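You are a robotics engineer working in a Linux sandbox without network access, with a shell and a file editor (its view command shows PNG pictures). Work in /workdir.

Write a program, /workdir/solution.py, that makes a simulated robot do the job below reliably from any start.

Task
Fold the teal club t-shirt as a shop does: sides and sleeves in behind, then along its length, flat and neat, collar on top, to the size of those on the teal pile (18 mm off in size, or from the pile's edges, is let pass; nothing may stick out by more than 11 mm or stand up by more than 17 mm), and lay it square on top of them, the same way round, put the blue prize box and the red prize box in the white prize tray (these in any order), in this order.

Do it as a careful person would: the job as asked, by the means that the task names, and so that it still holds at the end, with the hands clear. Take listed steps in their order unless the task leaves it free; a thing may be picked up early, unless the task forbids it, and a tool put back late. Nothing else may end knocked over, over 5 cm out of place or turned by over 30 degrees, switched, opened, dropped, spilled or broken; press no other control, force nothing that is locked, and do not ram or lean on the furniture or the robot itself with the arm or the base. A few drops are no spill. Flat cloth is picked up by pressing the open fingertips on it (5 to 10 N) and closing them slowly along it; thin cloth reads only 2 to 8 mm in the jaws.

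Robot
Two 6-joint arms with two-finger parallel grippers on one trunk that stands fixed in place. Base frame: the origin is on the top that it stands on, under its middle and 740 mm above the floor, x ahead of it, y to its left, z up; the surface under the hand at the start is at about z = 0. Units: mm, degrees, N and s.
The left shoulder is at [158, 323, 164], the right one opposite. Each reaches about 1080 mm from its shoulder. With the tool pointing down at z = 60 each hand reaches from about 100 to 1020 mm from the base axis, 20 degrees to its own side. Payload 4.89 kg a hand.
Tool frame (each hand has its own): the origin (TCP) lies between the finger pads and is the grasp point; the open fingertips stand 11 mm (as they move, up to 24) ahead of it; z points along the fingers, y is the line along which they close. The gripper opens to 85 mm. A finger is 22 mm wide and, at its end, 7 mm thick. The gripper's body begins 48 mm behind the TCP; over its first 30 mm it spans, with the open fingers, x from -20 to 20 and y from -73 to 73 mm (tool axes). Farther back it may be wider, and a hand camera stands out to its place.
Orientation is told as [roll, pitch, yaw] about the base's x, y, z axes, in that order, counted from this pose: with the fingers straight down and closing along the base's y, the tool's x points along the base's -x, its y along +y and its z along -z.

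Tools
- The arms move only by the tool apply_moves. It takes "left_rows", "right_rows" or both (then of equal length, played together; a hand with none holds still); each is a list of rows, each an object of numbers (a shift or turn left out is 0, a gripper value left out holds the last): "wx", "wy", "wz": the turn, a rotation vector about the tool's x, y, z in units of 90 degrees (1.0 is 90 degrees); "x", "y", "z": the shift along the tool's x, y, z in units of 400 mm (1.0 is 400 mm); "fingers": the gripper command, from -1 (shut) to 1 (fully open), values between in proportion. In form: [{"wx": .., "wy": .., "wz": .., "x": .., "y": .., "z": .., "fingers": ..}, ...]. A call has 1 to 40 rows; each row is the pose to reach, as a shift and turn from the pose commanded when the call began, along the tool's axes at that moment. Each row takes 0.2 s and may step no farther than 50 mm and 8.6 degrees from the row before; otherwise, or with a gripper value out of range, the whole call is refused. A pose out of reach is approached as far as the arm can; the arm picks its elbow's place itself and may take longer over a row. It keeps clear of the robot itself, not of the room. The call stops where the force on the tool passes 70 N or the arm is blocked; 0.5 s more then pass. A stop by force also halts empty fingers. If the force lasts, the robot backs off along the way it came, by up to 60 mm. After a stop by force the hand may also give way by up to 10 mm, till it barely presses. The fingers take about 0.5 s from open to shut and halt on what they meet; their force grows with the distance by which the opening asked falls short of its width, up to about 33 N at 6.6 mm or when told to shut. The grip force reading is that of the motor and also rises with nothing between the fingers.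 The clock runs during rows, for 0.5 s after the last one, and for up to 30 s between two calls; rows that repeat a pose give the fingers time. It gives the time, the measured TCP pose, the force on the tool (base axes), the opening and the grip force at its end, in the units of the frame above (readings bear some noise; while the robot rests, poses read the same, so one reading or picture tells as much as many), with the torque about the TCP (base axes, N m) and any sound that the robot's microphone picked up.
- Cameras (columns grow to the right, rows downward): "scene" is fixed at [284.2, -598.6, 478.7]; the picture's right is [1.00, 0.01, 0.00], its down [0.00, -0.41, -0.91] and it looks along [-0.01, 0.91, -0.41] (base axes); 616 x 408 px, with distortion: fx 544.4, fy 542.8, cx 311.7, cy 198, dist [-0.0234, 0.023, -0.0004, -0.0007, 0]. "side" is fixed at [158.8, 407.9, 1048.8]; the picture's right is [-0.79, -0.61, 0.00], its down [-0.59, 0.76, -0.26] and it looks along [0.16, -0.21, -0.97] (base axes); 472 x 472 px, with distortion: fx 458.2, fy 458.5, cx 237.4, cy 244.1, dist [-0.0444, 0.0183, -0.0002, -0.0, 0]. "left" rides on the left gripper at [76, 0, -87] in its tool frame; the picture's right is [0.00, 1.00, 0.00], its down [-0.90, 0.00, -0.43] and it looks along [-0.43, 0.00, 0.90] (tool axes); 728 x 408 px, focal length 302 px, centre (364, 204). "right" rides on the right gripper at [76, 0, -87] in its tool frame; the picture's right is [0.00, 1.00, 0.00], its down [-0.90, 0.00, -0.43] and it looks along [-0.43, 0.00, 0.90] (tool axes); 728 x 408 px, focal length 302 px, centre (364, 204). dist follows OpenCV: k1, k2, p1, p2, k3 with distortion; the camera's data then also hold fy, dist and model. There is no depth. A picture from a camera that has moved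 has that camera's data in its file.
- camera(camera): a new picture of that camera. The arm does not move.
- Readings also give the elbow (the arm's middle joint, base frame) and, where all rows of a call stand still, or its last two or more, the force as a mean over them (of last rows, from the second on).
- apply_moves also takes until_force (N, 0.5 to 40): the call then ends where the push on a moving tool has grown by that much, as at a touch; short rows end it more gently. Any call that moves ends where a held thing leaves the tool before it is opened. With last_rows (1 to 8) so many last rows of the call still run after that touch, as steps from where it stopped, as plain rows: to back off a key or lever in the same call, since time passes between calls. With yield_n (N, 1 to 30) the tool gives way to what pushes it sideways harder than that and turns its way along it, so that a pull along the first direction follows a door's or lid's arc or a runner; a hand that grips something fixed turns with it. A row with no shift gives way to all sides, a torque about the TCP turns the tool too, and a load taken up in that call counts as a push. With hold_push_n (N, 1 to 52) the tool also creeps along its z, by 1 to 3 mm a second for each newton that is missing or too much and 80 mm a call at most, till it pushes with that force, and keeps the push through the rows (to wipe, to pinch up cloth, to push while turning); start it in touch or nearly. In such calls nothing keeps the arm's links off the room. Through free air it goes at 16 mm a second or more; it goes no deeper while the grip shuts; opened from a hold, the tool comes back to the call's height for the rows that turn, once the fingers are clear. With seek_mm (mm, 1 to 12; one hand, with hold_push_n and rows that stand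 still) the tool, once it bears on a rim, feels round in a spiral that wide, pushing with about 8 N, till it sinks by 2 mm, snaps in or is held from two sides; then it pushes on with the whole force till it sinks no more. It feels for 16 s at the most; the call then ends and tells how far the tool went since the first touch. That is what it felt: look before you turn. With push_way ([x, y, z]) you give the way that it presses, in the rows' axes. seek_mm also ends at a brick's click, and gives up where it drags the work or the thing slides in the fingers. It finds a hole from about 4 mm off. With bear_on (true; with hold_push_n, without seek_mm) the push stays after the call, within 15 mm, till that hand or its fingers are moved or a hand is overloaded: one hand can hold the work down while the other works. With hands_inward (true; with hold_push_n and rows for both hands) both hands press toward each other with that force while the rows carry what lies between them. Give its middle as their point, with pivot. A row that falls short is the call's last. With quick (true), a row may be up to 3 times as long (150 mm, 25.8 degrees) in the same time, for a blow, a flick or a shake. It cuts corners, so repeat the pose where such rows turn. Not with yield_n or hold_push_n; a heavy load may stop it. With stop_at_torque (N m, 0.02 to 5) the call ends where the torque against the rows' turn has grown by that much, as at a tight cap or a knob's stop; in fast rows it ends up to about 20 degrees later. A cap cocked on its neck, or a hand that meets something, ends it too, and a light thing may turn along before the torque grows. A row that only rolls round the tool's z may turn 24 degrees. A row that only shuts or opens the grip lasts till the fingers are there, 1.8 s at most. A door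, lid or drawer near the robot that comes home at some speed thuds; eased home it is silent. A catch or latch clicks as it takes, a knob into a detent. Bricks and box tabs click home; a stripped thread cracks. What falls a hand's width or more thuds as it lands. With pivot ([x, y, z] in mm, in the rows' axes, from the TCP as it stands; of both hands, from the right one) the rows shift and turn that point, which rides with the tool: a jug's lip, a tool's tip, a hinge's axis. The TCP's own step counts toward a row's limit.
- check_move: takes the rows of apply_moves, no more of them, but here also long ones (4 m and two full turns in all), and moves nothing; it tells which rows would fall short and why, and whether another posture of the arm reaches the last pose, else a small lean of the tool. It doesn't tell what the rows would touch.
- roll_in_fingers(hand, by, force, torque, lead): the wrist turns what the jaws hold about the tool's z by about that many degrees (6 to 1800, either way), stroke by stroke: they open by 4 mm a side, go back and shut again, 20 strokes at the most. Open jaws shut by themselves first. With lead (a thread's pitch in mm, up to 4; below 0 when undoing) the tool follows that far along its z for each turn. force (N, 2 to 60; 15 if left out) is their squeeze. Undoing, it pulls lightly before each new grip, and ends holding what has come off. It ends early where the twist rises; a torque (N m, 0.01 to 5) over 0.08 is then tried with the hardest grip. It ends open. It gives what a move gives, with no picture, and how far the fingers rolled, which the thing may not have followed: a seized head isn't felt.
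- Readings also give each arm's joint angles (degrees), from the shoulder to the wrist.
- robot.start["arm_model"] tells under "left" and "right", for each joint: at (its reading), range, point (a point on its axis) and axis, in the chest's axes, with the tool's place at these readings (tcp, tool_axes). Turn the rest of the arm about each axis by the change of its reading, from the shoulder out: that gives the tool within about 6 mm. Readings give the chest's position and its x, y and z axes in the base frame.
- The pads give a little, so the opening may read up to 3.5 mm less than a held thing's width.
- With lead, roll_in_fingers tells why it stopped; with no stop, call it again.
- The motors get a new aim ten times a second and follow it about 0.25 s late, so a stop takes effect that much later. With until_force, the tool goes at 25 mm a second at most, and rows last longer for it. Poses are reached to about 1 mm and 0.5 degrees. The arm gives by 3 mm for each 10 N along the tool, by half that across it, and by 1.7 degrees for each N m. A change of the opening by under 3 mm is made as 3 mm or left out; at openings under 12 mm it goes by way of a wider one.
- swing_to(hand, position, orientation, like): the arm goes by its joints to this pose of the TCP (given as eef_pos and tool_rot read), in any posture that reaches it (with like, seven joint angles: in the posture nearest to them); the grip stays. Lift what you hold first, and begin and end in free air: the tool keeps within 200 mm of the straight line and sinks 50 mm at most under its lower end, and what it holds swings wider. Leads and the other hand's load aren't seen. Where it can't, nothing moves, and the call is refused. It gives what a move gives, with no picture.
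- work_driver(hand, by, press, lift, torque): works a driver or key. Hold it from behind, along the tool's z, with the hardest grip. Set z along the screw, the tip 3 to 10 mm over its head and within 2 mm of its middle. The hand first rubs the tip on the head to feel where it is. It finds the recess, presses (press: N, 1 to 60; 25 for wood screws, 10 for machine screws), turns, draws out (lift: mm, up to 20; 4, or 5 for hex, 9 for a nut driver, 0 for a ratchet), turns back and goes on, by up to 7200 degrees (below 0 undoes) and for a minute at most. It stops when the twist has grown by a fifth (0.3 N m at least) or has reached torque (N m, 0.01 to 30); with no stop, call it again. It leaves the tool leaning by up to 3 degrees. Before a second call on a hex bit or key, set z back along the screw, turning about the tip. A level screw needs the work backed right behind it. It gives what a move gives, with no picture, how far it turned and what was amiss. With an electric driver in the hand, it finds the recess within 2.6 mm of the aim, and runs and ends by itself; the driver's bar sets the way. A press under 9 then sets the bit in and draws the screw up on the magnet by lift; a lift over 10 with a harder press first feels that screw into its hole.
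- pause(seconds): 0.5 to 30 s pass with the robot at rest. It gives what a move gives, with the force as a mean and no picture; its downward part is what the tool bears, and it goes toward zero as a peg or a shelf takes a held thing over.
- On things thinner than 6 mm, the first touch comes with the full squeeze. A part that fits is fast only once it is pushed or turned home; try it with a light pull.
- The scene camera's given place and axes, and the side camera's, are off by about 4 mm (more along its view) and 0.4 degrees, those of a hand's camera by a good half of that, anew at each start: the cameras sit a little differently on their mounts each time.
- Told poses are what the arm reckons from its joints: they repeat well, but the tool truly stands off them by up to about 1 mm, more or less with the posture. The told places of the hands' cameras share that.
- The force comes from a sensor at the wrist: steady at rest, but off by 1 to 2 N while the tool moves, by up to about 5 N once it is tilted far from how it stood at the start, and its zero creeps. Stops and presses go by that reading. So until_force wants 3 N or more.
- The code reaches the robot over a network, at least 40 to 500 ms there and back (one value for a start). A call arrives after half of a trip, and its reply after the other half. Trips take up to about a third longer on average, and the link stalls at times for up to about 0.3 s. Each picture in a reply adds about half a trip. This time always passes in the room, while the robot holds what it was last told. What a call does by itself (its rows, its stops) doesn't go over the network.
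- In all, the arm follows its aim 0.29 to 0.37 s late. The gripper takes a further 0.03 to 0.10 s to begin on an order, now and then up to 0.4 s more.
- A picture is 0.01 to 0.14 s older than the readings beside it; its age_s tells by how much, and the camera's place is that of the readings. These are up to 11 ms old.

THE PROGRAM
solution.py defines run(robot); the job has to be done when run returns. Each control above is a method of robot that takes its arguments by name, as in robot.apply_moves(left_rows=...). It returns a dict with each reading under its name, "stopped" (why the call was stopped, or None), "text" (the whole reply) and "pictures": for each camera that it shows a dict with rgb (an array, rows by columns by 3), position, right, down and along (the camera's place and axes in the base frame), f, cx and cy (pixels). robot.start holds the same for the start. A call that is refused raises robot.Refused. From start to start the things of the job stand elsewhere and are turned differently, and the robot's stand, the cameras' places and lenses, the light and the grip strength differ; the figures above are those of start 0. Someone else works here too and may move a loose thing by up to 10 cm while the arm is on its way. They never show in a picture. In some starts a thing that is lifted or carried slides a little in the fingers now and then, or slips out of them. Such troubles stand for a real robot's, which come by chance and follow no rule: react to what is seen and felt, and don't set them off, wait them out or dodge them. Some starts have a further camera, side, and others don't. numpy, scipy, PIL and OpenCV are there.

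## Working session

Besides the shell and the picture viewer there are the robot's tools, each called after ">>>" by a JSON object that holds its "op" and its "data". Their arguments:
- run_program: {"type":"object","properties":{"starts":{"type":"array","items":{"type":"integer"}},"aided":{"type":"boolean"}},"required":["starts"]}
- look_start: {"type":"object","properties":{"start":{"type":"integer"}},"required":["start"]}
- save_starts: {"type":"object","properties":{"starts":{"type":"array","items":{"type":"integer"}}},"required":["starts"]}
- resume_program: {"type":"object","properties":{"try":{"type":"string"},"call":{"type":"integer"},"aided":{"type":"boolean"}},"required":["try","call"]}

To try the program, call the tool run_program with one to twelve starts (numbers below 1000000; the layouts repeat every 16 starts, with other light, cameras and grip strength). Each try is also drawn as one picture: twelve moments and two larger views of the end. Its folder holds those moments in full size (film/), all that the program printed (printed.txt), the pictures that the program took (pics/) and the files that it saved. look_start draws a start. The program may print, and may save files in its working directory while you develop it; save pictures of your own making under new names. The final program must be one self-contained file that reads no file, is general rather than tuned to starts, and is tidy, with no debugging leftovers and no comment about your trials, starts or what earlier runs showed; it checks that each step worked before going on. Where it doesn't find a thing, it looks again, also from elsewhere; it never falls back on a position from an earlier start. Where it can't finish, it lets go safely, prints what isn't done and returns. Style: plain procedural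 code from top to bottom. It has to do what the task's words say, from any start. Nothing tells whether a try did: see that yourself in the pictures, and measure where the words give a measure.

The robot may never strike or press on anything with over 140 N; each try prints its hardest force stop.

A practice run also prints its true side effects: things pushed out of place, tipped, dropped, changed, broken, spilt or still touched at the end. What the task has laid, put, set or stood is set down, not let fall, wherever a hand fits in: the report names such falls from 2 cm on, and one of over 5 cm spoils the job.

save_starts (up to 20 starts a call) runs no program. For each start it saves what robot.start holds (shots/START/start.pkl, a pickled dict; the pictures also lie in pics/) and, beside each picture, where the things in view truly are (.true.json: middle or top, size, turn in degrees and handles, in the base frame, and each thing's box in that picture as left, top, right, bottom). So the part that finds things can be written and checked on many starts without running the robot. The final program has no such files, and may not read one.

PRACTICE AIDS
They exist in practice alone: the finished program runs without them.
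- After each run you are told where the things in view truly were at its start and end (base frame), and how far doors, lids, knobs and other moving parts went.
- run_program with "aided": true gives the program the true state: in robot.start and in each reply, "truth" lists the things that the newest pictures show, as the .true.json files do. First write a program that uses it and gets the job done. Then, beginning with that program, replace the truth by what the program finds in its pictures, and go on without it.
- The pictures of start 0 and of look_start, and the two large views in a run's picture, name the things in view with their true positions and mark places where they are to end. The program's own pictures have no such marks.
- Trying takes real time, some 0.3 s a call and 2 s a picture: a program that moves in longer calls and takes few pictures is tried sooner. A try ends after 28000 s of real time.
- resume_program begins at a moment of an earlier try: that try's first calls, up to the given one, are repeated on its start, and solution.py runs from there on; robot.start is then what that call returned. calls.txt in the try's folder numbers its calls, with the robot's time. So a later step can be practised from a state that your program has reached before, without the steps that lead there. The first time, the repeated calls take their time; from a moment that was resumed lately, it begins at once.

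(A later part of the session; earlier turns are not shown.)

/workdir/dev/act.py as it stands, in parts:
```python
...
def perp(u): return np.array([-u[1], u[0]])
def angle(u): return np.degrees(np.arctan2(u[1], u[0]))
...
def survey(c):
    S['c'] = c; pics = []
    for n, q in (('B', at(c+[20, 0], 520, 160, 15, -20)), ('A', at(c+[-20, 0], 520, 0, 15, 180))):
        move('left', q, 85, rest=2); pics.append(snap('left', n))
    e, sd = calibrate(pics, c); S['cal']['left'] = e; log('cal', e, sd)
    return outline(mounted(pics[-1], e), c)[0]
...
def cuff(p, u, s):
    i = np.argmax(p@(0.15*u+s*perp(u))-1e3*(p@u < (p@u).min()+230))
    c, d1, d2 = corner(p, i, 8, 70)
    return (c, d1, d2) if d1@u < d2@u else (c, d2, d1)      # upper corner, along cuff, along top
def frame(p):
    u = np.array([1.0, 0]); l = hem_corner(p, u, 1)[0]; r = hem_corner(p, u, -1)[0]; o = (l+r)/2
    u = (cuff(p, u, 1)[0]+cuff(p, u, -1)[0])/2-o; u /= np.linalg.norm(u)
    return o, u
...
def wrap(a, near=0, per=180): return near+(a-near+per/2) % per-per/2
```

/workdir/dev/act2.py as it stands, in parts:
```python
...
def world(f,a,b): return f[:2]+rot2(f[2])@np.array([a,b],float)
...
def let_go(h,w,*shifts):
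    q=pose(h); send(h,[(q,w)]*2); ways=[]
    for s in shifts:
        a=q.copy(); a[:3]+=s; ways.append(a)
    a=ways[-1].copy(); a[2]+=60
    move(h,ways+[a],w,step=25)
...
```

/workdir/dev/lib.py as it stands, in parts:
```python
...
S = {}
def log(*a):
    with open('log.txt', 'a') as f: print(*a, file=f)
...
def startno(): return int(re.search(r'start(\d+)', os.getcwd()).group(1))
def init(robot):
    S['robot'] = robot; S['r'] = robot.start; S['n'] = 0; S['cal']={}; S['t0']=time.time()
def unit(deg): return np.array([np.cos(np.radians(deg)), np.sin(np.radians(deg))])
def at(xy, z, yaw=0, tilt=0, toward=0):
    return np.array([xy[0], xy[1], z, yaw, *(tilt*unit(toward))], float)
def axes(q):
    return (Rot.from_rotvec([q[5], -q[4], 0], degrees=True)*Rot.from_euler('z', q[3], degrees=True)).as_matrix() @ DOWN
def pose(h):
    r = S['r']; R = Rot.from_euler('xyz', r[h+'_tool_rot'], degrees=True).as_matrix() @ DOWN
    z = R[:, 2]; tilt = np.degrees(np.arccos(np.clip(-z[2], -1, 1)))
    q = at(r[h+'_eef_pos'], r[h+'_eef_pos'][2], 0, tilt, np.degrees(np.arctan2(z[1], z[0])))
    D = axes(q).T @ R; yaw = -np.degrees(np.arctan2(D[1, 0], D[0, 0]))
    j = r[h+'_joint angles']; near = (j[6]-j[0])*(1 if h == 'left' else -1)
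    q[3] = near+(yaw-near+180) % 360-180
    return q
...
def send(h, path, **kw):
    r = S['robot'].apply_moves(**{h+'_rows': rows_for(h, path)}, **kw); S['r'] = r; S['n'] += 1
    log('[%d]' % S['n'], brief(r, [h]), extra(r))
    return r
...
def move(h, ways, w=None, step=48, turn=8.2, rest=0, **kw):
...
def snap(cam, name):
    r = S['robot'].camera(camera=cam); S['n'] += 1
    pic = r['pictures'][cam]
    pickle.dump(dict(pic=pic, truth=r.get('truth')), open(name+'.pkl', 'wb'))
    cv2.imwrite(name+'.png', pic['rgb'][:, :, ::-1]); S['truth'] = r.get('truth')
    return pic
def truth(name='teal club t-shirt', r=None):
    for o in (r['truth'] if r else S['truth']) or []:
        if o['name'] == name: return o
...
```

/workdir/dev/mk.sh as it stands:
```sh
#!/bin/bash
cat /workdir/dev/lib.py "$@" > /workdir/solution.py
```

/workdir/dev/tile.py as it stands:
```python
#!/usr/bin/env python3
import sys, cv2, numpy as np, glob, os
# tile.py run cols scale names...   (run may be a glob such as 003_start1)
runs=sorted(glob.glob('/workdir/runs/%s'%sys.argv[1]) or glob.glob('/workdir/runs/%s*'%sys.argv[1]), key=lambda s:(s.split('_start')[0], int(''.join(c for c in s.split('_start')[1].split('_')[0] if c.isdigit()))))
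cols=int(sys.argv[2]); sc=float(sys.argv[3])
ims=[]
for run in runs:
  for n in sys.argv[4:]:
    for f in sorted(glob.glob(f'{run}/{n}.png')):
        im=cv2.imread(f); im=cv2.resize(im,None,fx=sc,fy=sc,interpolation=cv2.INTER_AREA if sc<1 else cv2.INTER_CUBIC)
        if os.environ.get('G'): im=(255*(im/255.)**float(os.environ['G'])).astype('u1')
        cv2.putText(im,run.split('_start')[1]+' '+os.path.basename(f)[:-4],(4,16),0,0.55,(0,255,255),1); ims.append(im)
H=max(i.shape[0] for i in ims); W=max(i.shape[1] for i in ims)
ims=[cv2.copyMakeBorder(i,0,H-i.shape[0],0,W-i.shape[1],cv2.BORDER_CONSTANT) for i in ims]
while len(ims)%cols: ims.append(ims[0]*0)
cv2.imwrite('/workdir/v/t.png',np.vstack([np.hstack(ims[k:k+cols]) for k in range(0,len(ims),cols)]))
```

View /workdir/v/t.png

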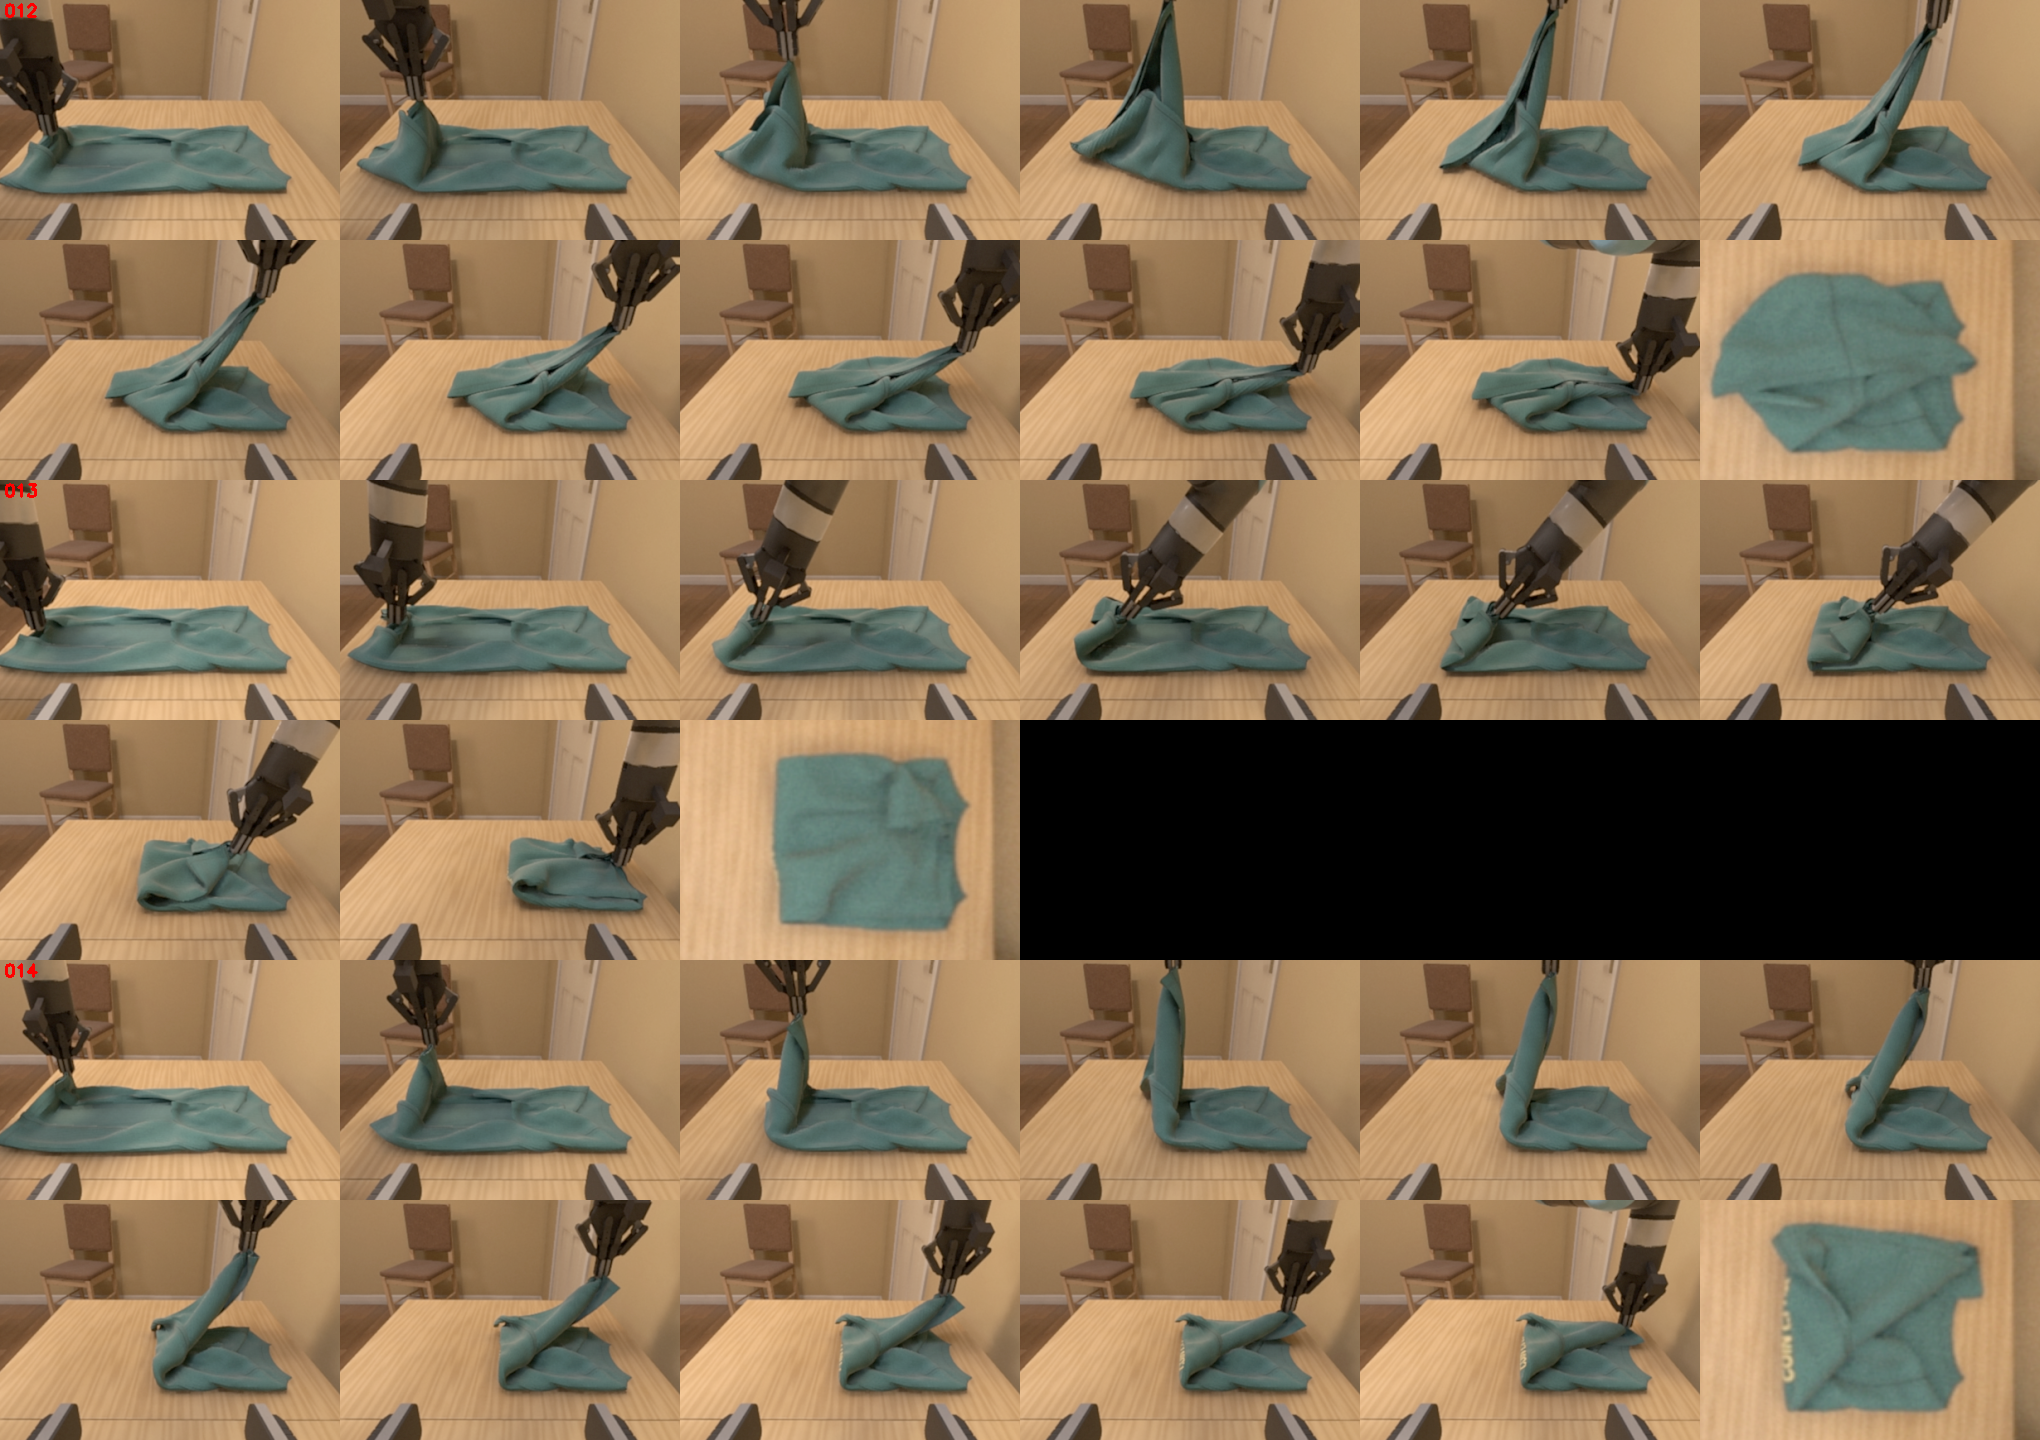

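```bash
cd /workdir/dev; G=0.6 ./tile.py '011' 3 0.9 'hold*'; grep -h 'truly\|^start' /dev/null; python3 - <<'EOF'
import json,glob
for s in range(16):
    for f in glob.glob(f'/workdir/shots/{s}/pics/*scene*.true.json'):
        t=json.load(open(f))['things']; o=[x for x in t if x['name'].startswith('teal')]
        print(s,o[0]['own_corners'][:2] if o else None)
EOF
```

```text
0 [[189.0, 443.0, 2.0], [189.0, 807.0, 3.0]]
1 [[167.0, 462.0, 2.0], [173.0, 826.0, 3.0]]
2 [[214.0, 454.0, 2.0], [212.0, 819.0, 3.0]]
3 [[216.0, 467.0, 2.0], [220.0, 832.0, 3.0]]
4 [[192.0, 456.0, 2.0], [190.0, 821.0, 2.0]]
5 [[144.0, 479.0, 2.0], [161.0, 843.0, 3.0]]
6 [[204.0, 470.0, 2.0], [197.0, 834.0, 3.0]]
7 [[139.0, 483.0, 2.0], [148.0, 847.0, 3.0]]
8 [[175.0, 466.0, 2.0], [184.0, 831.0, 3.0]]
9 [[189.0, 443.0, 2.0], [189.0, 807.0, 3.0]]
10 [[196.0, 476.0, 2.0], [203.0, 841.0, 3.0]]
11 [[180.0, 485.0, 2.0], [195.0, 850.0, 3.0]]
12 [[169.0, 483.0, 2.0], [172.0, 848.0, 3.0]]
13 [[189.0, 443.0, 2.0], [189.0, 807.0, 3.0]]
14 [[161.0, 478.0, 2.0], [172.0, 842.0, 3.0]]
15 [[189.0, 443.0, 2.0], [189.0, 807.0, 3.0]]
```

View /workdir/v/t.png

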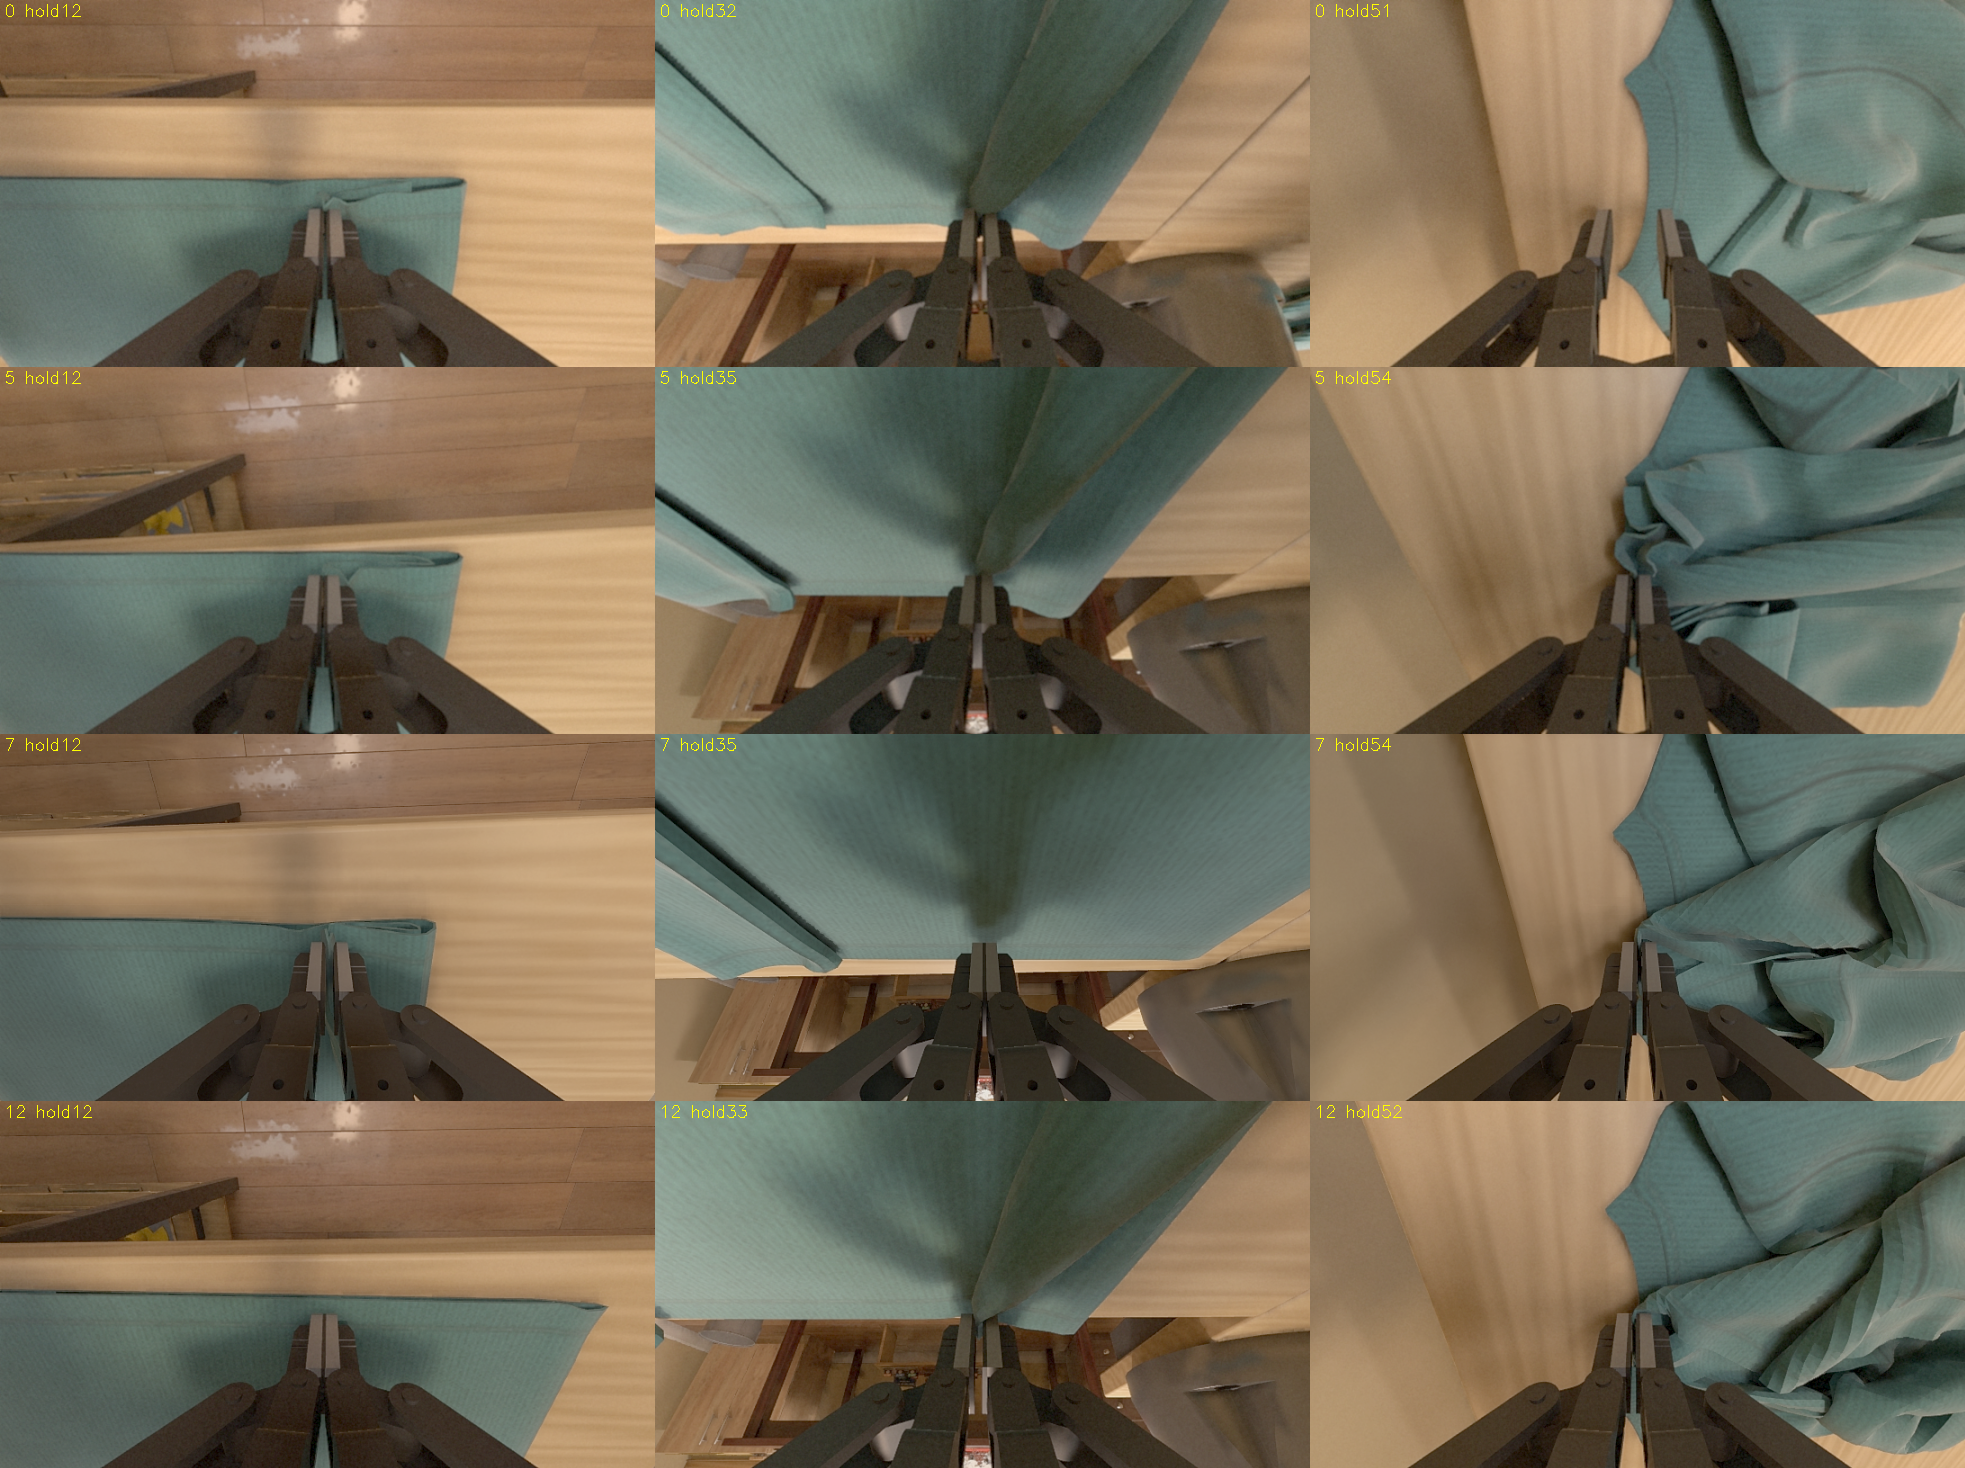

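```bash
cd /workdir/dev; cat > p1.py <<'EOF'
def run(robot):
    init(robot); k=startno()//16
    c=np.array(truth(r=robot.start)['centre'][:2])
    p=survey(c); o,u=frame(p); f=np.r_[o,angle(u)]; Y=f[2]
    w,ins,t,F,slow,side=[(22,9,0,7,1,0),(22,9,6,7,0,0),(22,9,12,7,0,0),(30,12,8,10,0,0),(30,13,0,14,0,0),(30,24,0,7,0,0),(30,10,25,7,0,0),(22,9,0,7,0,25)][k]
    def test(name,g,inward,yaw):
        n=unit(inward); tt=np.radians(t)
        q=at(g+n*(ins-24*np.sin(tt)),24*np.cos(tt)+(w/2+7)*np.sin(tt)+5,yaw,t,inward)
        if side: q=at(g+n*ins,32,yaw,side,yaw+180)
        a=q.copy(); a[2]+=50
        move('left',[a,q],w); q=pose('left'); down=axes(q).T@[0,0,-1.0]
        r=send('left',[(q,x) for x in [w]*5+([17,12] if slow else [])+[0]*2],hold_push_n=F,push_way=[float(x) for x in down])
        w0=r['left_width']; q=pose('left'); a=q.copy(); a[2]+=45; a[:2]+=n*15
        move('left',a); pic=snap('left','g_'+name); log('GRIP',name,w0,S['r']['left_width'],S['r']['left_gripper_force'])
        q[2]+=4; q[:2]-=n*4; move('left',q); let_go('left',24,np.r_[-n*10,15])
    for i,b in enumerate((125,50,-25)): test('hem%d'%i,world(f,0,b),Y,Y+90)
    for s in (1,-1):
        c,e1,e2=cuff(p,u,s); n=perp(e1)*np.sign(perp(e1)@e2)
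        test('cuff%d'%s,c+e1*58,angle(n),wrap(angle(e1),Y))
    test('seam',world(f,120,180),Y-90,Y)
EOF
./mk.sh vis.py act.py act2.py p1.py
```

```text
(no output)
```

>>> {"op": "run_program", "data": {"starts": [3,19,35,51,67,83,99,115], "aided": true}}

```text
start 3: the program ran to its end; ended at 104 s after 46 calls; force stops 0; side effects: none; picture: runs/015_start3/film.png
truly, at the start (base frame, mm): teal club t-shirt middle [478.0, 647.0, 2.0], its own corners (two of the hem, then the upper outer ends) [[216.0, 467.0, 2.0], [220.0, 832.0, 3.0], [608.0, 920.0, 3.0], [602.0, 371.0, 3.0]], the middle of its top edge [702.0, 645.0, 2.0], 100% lying open; blue prize box middle [381.0, -31.0, 20.0], turned 168.0 degrees; prize tray top [310.0, 220.0, 4.0], turned -90.0 degrees; red prize box middle [398.0, 52.0, 20.0], turned 168.0 degrees; prize board middle [390.0, 11.0, 4.0], turned 168.0 degrees; white prize tray middle [310.0, 220.0, 18.0], turned -90.0 degrees
truly, at the end (base frame, mm): teal club t-shirt middle [460.0, 654.0, 3.0], its own corners (two of the hem, then the upper outer ends) [[197.0, 485.0, 2.0], [211.0, 838.0, 2.0], [582.0, 919.0, 3.0], [573.0, 383.0, 1.0]], the middle of its top edge [683.0, 648.0, 2.0], 100% lying open; blue prize box middle [381.0, -31.0, 20.0], turned 168.0 degrees; prize tray top [310.0, 220.0, 4.0], turned -90.0 degrees; red prize box middle [398.0, 52.0, 20.0], turned 168.0 degrees; prize board middle [390.0, 11.0, 4.0], turned 168.0 degrees; white prize tray middle [310.0, 220.0, 18.0], turned -90.0 degrees

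start 19: the program ran to its end; ended at 81 s after 46 calls; force stops 0; side effects: none; picture: runs/015_start19/film.png
truly, at the start (base frame, mm): teal club t-shirt middle [478.0, 647.0, 2.0], its own corners (two of the hem, then the upper outer ends) [[216.0, 467.0, 2.0], [220.0, 832.0, 3.0], [608.0, 920.0, 3.0], [602.0, 371.0, 3.0]], the middle of its top edge [702.0, 645.0, 2.0], 100% lying open; blue prize box middle [381.0, -31.0, 20.0], turned 168.0 degrees; prize tray top [310.0, 220.0, 4.0], turned -90.0 degrees; red prize box middle [398.0, 52.0, 20.0], turned 168.0 degrees; prize board middle [390.0, 11.0, 4.0], turned 168.0 degrees; white prize tray middle [310.0, 220.0, 18.0], turned -90.0 degrees
truly, at the end (base frame, mm): teal club t-shirt middle [469.0, 652.0, 2.0], its own corners (two of the hem, then the upper outer ends) [[202.0, 484.0, 2.0], [227.0, 844.0, 2.0], [603.0, 919.0, 1.0], [582.0, 373.0, 1.0]], the middle of its top edge [692.0, 642.0, 2.0], 100% lying open; blue prize box middle [381.0, -31.0, 20.0], turned 168.0 degrees; prize tray top [310.0, 220.0, 4.0], turned -90.0 degrees; red prize box middle [398.0, 52.0, 20.0], turned 168.0 degrees; prize board middle [390.0, 11.0, 4.0], turned 168.0 degrees; white prize tray middle [310.0, 220.0, 18.0], turned -90.0 degrees

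start 35: the program ran to its end; ended at 72 s after 46 calls; force stops 0; side effects: none; picture: runs/015_start35/film.png
truly, at the start (base frame, mm): teal club t-shirt middle [478.0, 647.0, 2.0], its own corners (two of the hem, then the upper outer ends) [[216.0, 467.0, 2.0], [220.0, 832.0, 3.0], [608.0, 920.0, 3.0], [602.0, 371.0, 3.0]], the middle of its top edge [702.0, 645.0, 2.0], 100% lying open; blue prize box middle [381.0, -31.0, 20.0], turned 168.0 degrees; prize tray top [310.0, 220.0, 4.0], turned -90.0 degrees; red prize box middle [398.0, 52.0, 20.0], turned 168.0 degrees; prize board middle [390.0, 11.0, 4.0], turned 168.0 degrees; white prize tray middle [310.0, 220.0, 18.0], turned -90.0 degrees
truly, at the end (base frame, mm): teal club t-shirt middle [478.0, 647.0, 2.0], its own corners (two of the hem, then the upper outer ends) [[216.0, 469.0, 2.0], [220.0, 829.0, 2.0], [608.0, 919.0, 1.0], [597.0, 372.0, 1.0]], the middle of its top edge [701.0, 643.0, 2.0], 100% lying open; blue prize box middle [381.0, -31.0, 20.0], turned 168.0 degrees; prize tray top [310.0, 220.0, 4.0], turned -90.0 degrees; red prize box middle [398.0, 52.0, 20.0], turned 168.0 degrees; prize board middle [390.0, 11.0, 4.0], turned 168.0 degrees; white prize tray middle [310.0, 220.0, 18.0], turned -90.0 degrees

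start 51: the program ran to its end; ended at 79 s after 46 calls; force stops 0; side effects: none; picture: runs/015_start51/film.png
truly, at the start (base frame, mm): teal club t-shirt middle [478.0, 647.0, 2.0], its own corners (two of the hem, then the upper outer ends) [[216.0, 467.0, 2.0], [220.0, 832.0, 3.0], [608.0, 920.0, 3.0], [602.0, 371.0, 3.0]], the middle of its top edge [702.0, 645.0, 2.0], 100% lying open; blue prize box middle [381.0, -31.0, 20.0], turned 168.0 degrees; prize tray top [310.0, 220.0, 4.0], turned -90.0 degrees; red prize box middle [398.0, 52.0, 20.0], turned 168.0 degrees; prize board middle [390.0, 11.0, 4.0], turned 168.0 degrees; white prize tray middle [310.0, 220.0, 18.0], turned -90.0 degrees
truly, at the end (base frame, mm): teal club t-shirt middle [474.0, 652.0, 2.0], its own corners (two of the hem, then the upper outer ends) [[216.0, 471.0, 2.0], [219.0, 831.0, 5.0], [596.0, 924.0, 2.0], [597.0, 378.0, 2.0]], the middle of its top edge [695.0, 651.0, 2.0], 100% lying open; blue prize box middle [381.0, -31.0, 20.0], turned 168.0 degrees; prize tray top [310.0, 220.0, 4.0], turned -90.0 degrees; red prize box middle [398.0, 52.0, 20.0], turned 168.0 degrees; prize board middle [390.0, 11.0, 4.0], turned 168.0 degrees; white prize tray middle [310.0, 220.0, 18.0], turned -90.0 degrees

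start 67: the program ran to its end; ended at 87 s after 46 calls; force stops 0; side effects: none; picture: runs/015_start67/film.png
truly, at the start (base frame, mm): teal club t-shirt middle [478.0, 647.0, 2.0], its own corners (two of the hem, then the upper outer ends) [[216.0, 467.0, 2.0], [220.0, 832.0, 3.0], [608.0, 920.0, 3.0], [602.0, 371.0, 3.0]], the middle of its top edge [702.0, 645.0, 2.0], 100% lying open; blue prize box middle [381.0, -31.0, 20.0], turned 168.0 degrees; prize tray top [310.0, 220.0, 4.0], turned -90.0 degrees; red prize box middle [398.0, 52.0, 20.0], turned 168.0 degrees; prize board middle [390.0, 11.0, 4.0], turned 168.0 degrees; white prize tray middle [310.0, 220.0, 18.0], turned -90.0 degrees; folded club t-shirt middle [89.0, 215.0, 31.0], turned -90.0 degrees; folded club t-shirt middle [97.0, 219.0, 10.0], turned -92.0 degrees
truly, at the end (base frame, mm): teal club t-shirt middle [449.0, 665.0, 3.0], its own corners (two of the hem, then the upper outer ends) [[187.0, 497.0, 2.0], [202.0, 843.0, 6.0], [567.0, 928.0, 4.0], [563.0, 394.0, 2.0]], the middle of its top edge [670.0, 661.0, 2.0], 100% lying open; blue prize box middle [381.0, -31.0, 20.0], turned 168.0 degrees; prize tray top [310.0, 220.0, 4.0], turned -90.0 degrees; red prize box middle [398.0, 52.0, 20.0], turned 168.0 degrees; prize board middle [390.0, 11.0, 4.0], turned 168.0 degrees; white prize tray middle [310.0, 220.0, 18.0], turned -90.0 degrees; folded club t-shirt middle [89.0, 215.0, 31.0], turned -90.0 degrees; folded club t-shirt middle [97.0, 219.0, 10.0], turned -92.0 degrees

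start 83: the program ran to its end; ended at 88 s after 46 calls; force stops 0; side effects: none; picture: runs/015_start83/film.png
truly, at the start (base frame, mm): teal club t-shirt middle [478.0, 647.0, 2.0], its own corners (two of the hem, then the upper outer ends) [[216.0, 467.0, 2.0], [220.0, 832.0, 3.0], [608.0, 920.0, 3.0], [602.0, 371.0, 3.0]], the middle of its top edge [702.0, 645.0, 2.0], 100% lying open; blue prize box middle [381.0, -31.0, 20.0], turned 168.0 degrees; prize tray top [310.0, 220.0, 4.0], turned -90.0 degrees; red prize box middle [398.0, 52.0, 20.0], turned 168.0 degrees; prize board middle [390.0, 11.0, 4.0], turned 168.0 degrees; white prize tray middle [310.0, 220.0, 18.0], turned -90.0 degrees
truly, at the end (base frame, mm): teal club t-shirt middle [455.0, 660.0, 4.0], its own corners (two of the hem, then the upper outer ends) [[189.0, 511.0, 2.0], [227.0, 816.0, 2.0], [578.0, 898.0, 2.0], [569.0, 386.0, 5.0]], the middle of its top edge [676.0, 653.0, 2.0], 97% lying open; blue prize box middle [381.0, -31.0, 20.0], turned 168.0 degrees; prize tray top [310.0, 220.0, 4.0], turned -90.0 degrees; red prize box middle [398.0, 52.0, 20.0], turned 168.0 degrees; prize board middle [390.0, 11.0, 4.0], turned 168.0 degrees; white prize tray middle [310.0, 220.0, 18.0], turned -90.0 degrees

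start 99: the program ran to its end; ended at 73 s after 46 calls; force stops 0; side effects: none; picture: runs/015_start99/film.png
truly, at the start (base frame, mm): teal club t-shirt middle [478.0, 647.0, 2.0], its own corners (two of the hem, then the upper outer ends) [[216.0, 467.0, 2.0], [220.0, 832.0, 3.0], [607.0, 920.0, 3.0], [602.0, 371.0, 3.0]], the middle of its top edge [702.0, 645.0, 2.0], 100% lying open; blue prize box middle [381.0, -30.0, 20.0], turned 168.0 degrees; prize tray top [310.0, 220.0, 4.0], turned -90.0 degrees; red prize box middle [398.0, 52.0, 20.0], turned 168.0 degrees; prize board middle [390.0, 11.0, 4.0], turned 168.0 degrees; white prize tray middle [310.0, 220.0, 18.0], turned -90.0 degrees
truly, at the end (base frame, mm): teal club t-shirt middle [477.0, 650.0, 2.0], its own corners (two of the hem, then the upper outer ends) [[218.0, 469.0, 2.0], [221.0, 827.0, 9.0], [602.0, 925.0, 3.0], [604.0, 377.0, 3.0]], the middle of its top edge [699.0, 651.0, 2.0], 100% lying open; blue prize box middle [381.0, -30.0, 20.0], turned 168.0 degrees; prize tray top [310.0, 220.0, 4.0], turned -90.0 degrees; red prize box middle [398.0, 52.0, 20.0], turned 168.0 degrees; prize board middle [390.0, 11.0, 4.0], turned 168.0 degrees; white prize tray middle [310.0, 220.0, 18.0], turned -90.0 degrees

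start 115: the program ran to its end; ended at 91 s after 46 calls; force stops 0; side effects: none; picture: runs/015_start115/film.png
truly, at the start (base frame, mm): teal club t-shirt middle [478.0, 647.0, 2.0], its own corners (two of the hem, then the upper outer ends) [[216.0, 467.0, 2.0], [220.0, 832.0, 3.0], [608.0, 920.0, 3.0], [602.0, 371.0, 3.0]], the middle of its top edge [702.0, 645.0, 2.0], 100% lying open; blue prize box middle [381.0, -31.0, 20.0], turned 168.0 degrees; prize tray top [310.0, 220.0, 4.0], turned -90.0 degrees; red prize box middle [398.0, 52.0, 20.0], turned 168.0 degrees; prize board middle [390.0, 11.0, 4.0], turned 168.0 degrees; white prize tray middle [310.0, 220.0, 18.0], turned -90.0 degrees
truly, at the end (base frame, mm): teal club t-shirt middle [456.0, 655.0, 3.0], its own corners (two of the hem, then the upper outer ends) [[196.0, 484.0, 7.0], [208.0, 822.0, 12.0], [577.0, 922.0, 2.0], [573.0, 379.0, 3.0]], the middle of its top edge [678.0, 650.0, 2.0], 100% lying open; blue prize box middle [381.0, -31.0, 20.0], turned 168.0 degrees; prize tray top [310.0, 220.0, 4.0], turned -90.0 degrees; red prize box middle [398.0, 52.0, 20.0], turned 168.0 degrees; prize board middle [390.0, 11.0, 4.0], turned 168.0 degrees; white prize tray middle [310.0, 220.0, 18.0], turned -90.0 degrees
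```

```bash
cd /workdir/dev; cat > grips.py <<'EOF'
#!/usr/bin/env python3
import sys,cv2,numpy as np,glob,re
rows=[]
for d in sorted(glob.glob('/workdir/runs/%s*'%sys.argv[1]),key=lambda s:int(s.split('start')[1])):
    ims=[]
    for l in open(d+'/log.txt'):
        if l.startswith('GRIP'):
            t=l.split(); im=cv2.imread(f'{d}/g_{t[1]}.png')[130:290,250:470]; im=cv2.resize(im,None,fx=1.5,fy=1.5,interpolation=cv2.INTER_CUBIC)
            im=np.clip(255*(im/170.)**0.9,0,255).astype('u1'); cv2.putText(im,d.split('start')[1]+' '+' '.join(t[1:]),(4,16),0,0.5,(0,0,255),2); ims.append(im)
    rows.append(np.hstack(ims))
cv2.imwrite('/workdir/v/t.png',np.vstack(rows))
EOF
chmod +x grips.py; ./grips.py 015
```

```text
(no output)
```

View /workdir/v/t.png

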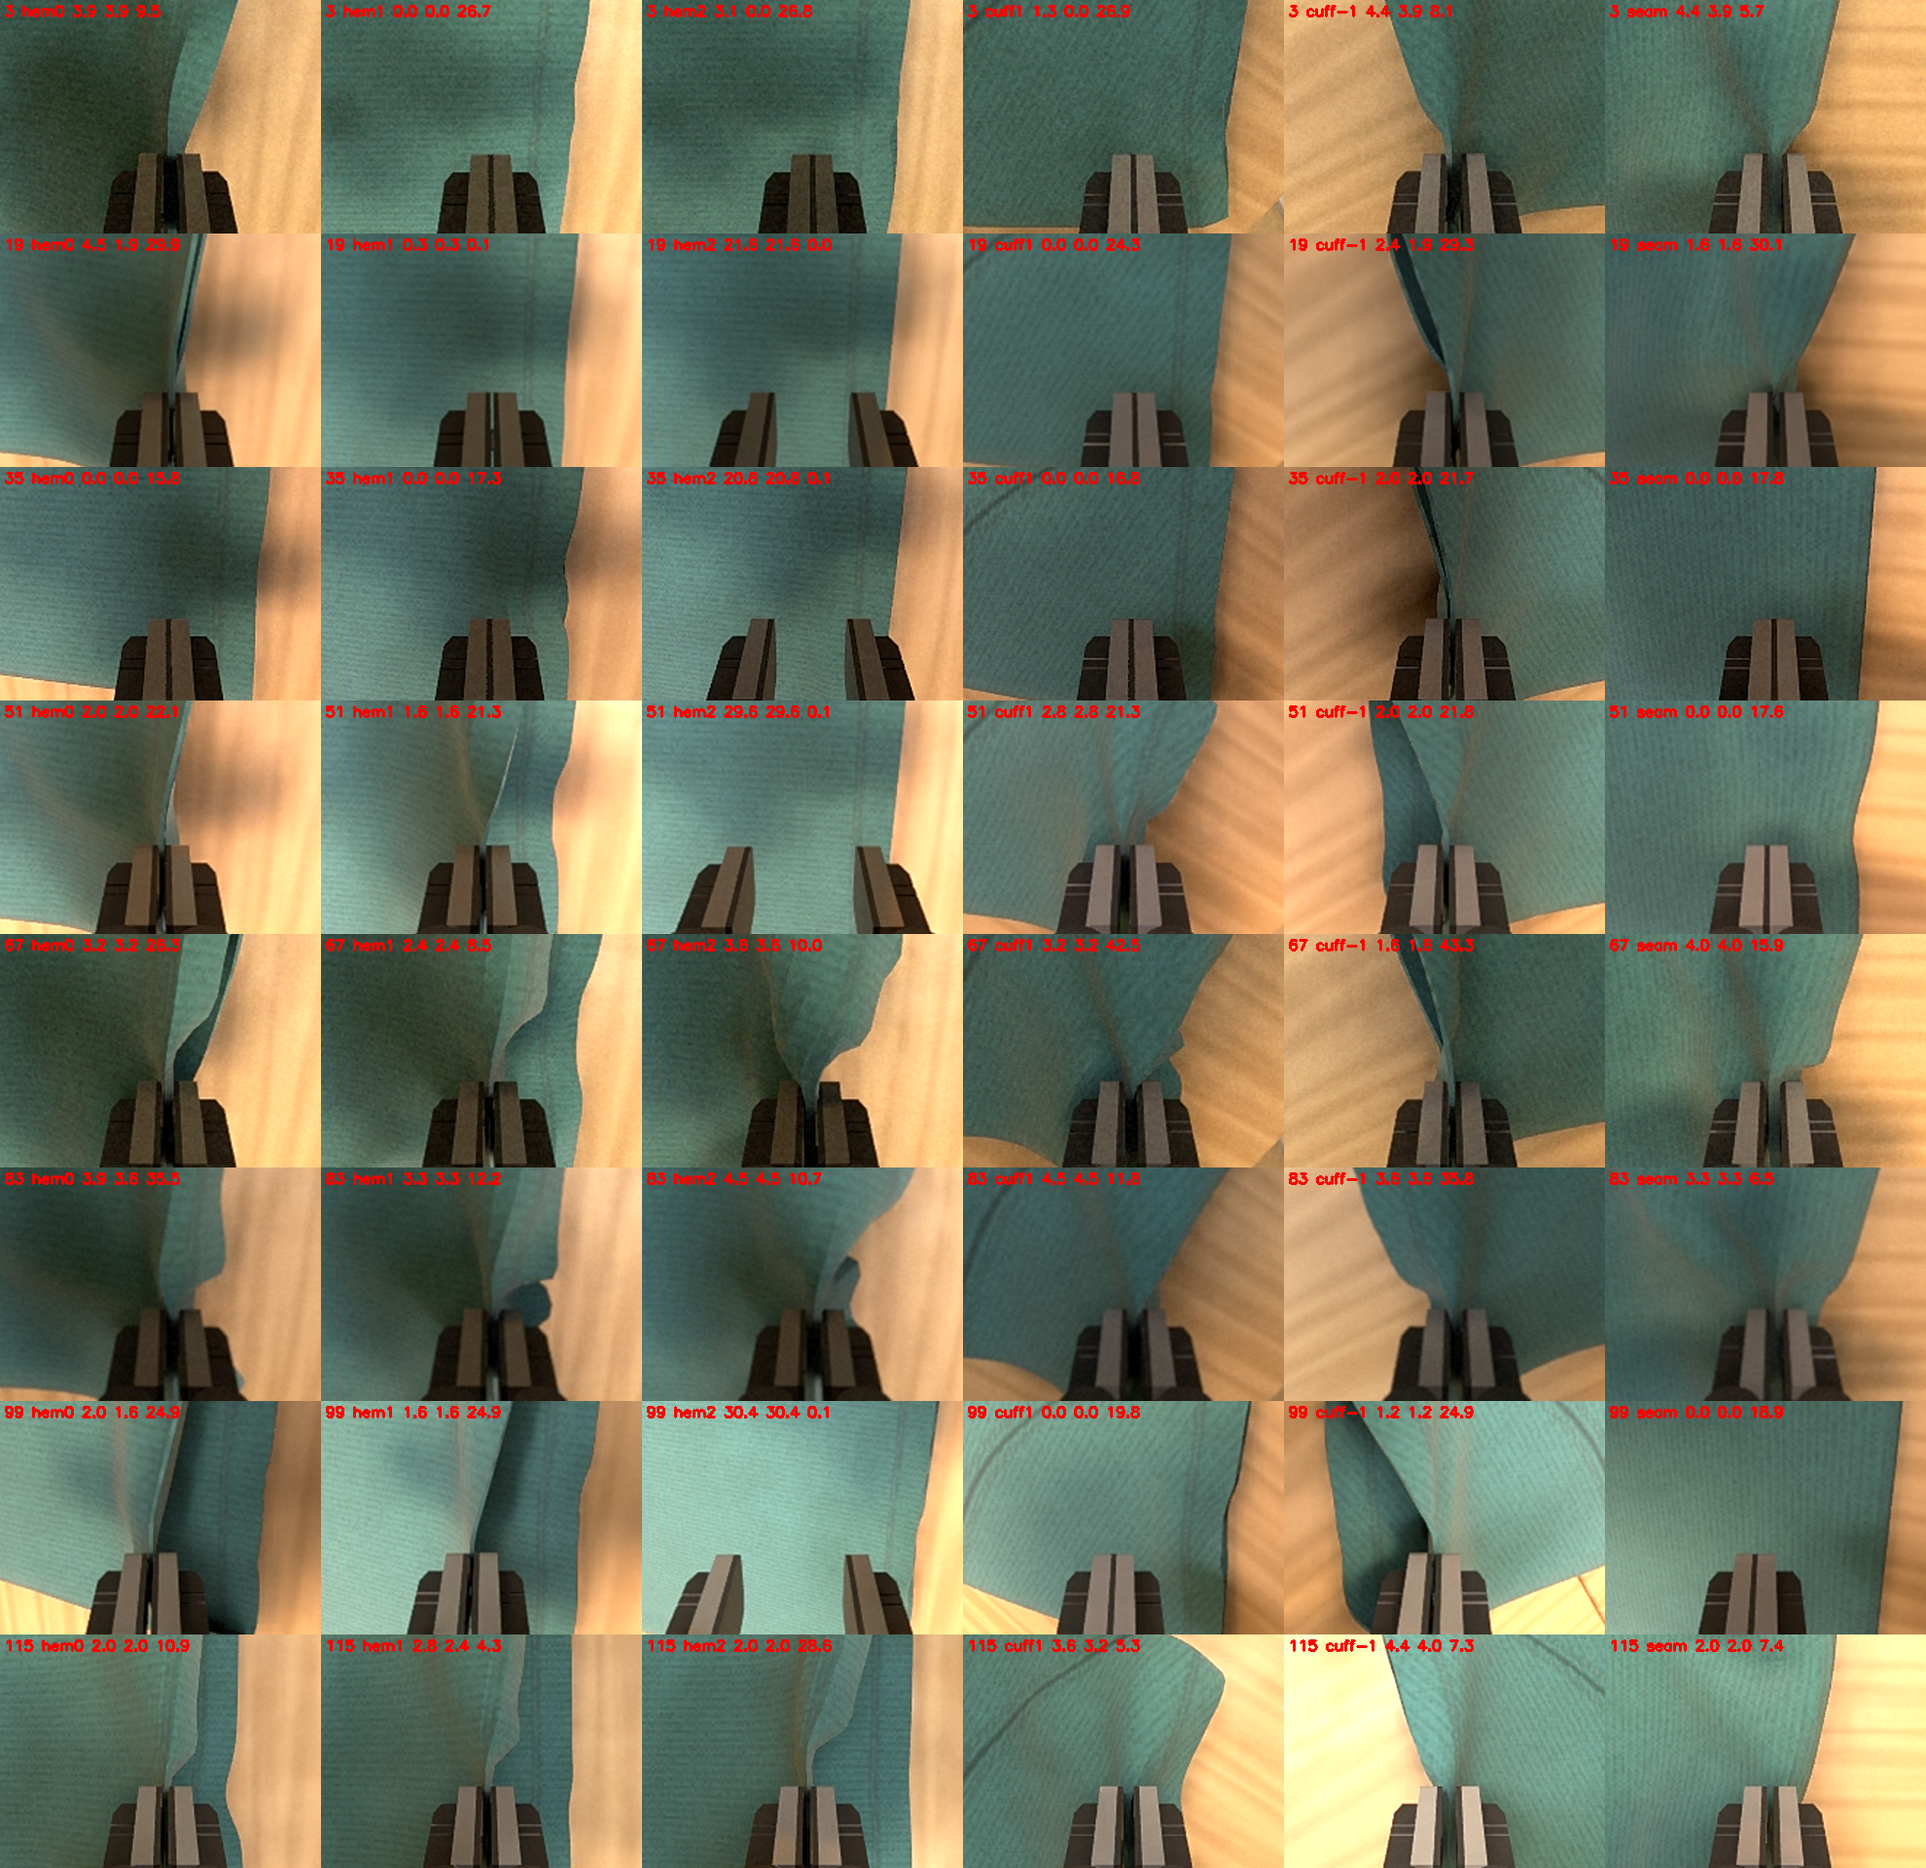

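```bash
cd /workdir; grep -n 'STOP\|leant' runs/011_start*/log.txt | cut -c1-700; grep -c leant runs/01[2-5]*/log.txt; G=0.8 dev/tile.py 011_start0 2 1 's5' 's6' ; ls runs/011_start0/film runs/011_start0/pics | head -40
```

```text
runs/011_start0/log.txt:56:[56] t=108.9 real=629 l q=[466.3, 625.2, 455.5, 13.6, -15.0, -0.8] F=[0.3, -1.4, -0.5] w=84.8 g=0.0 STOP stopped in row 12 (left hand): the arm was blocked (hand on something outside); the comman the left wrist leant on something, up to 74 N | hardest press of base, trunk or arm so far: 54 N | stops so far: 1
runs/011_start0/log.txt:59:[59] t=112.0 real=635 l q=[186.3, 624.3, 200.2, 90.9, 0.4, 0.2] F=[0.1, 0.3, 0.1] w=39.6 g=0.0 the left wrist leant on something, up to 16 N | hardest press of base, trunk or arm so far: 54 N | stops so far: 1
runs/012_start0/log.txt:0
runs/013_start0/log.txt:0
runs/014_start0/log.txt:0
runs/015_start115/log.txt:0
runs/015_start19/log.txt:0
runs/015_start3/log.txt:0
runs/015_start35/log.txt:0
runs/015_start51/log.txt:0
runs/015_start67/log.txt:0
runs/015_start83/log.txt:0
runs/015_start99/log.txt:0
runs/011_start0/film:
00_0s.png
01_17s.png
02_29s.png
03_49s.png
04_64s.png
05_83s.png
06_93s.png
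07_103s.png
08_109s.png
09_125s.png
10_130s.png
11_144s.png

runs/011_start0/pics:
000_left.json
000_left.png
000_right.json
000_right.png
000_scene.json
000_scene.png
000_side.json
000_side.png
003_right.json
003_right.png
008_left.json
008_left.png
011_left.json
011_left.png
017_left.json
017_left.png
022_left.json
022_left.png
032_left.json
032_left.png
043_left.json
043_left.png
050_left.json
050_left.png
059_left.json
```

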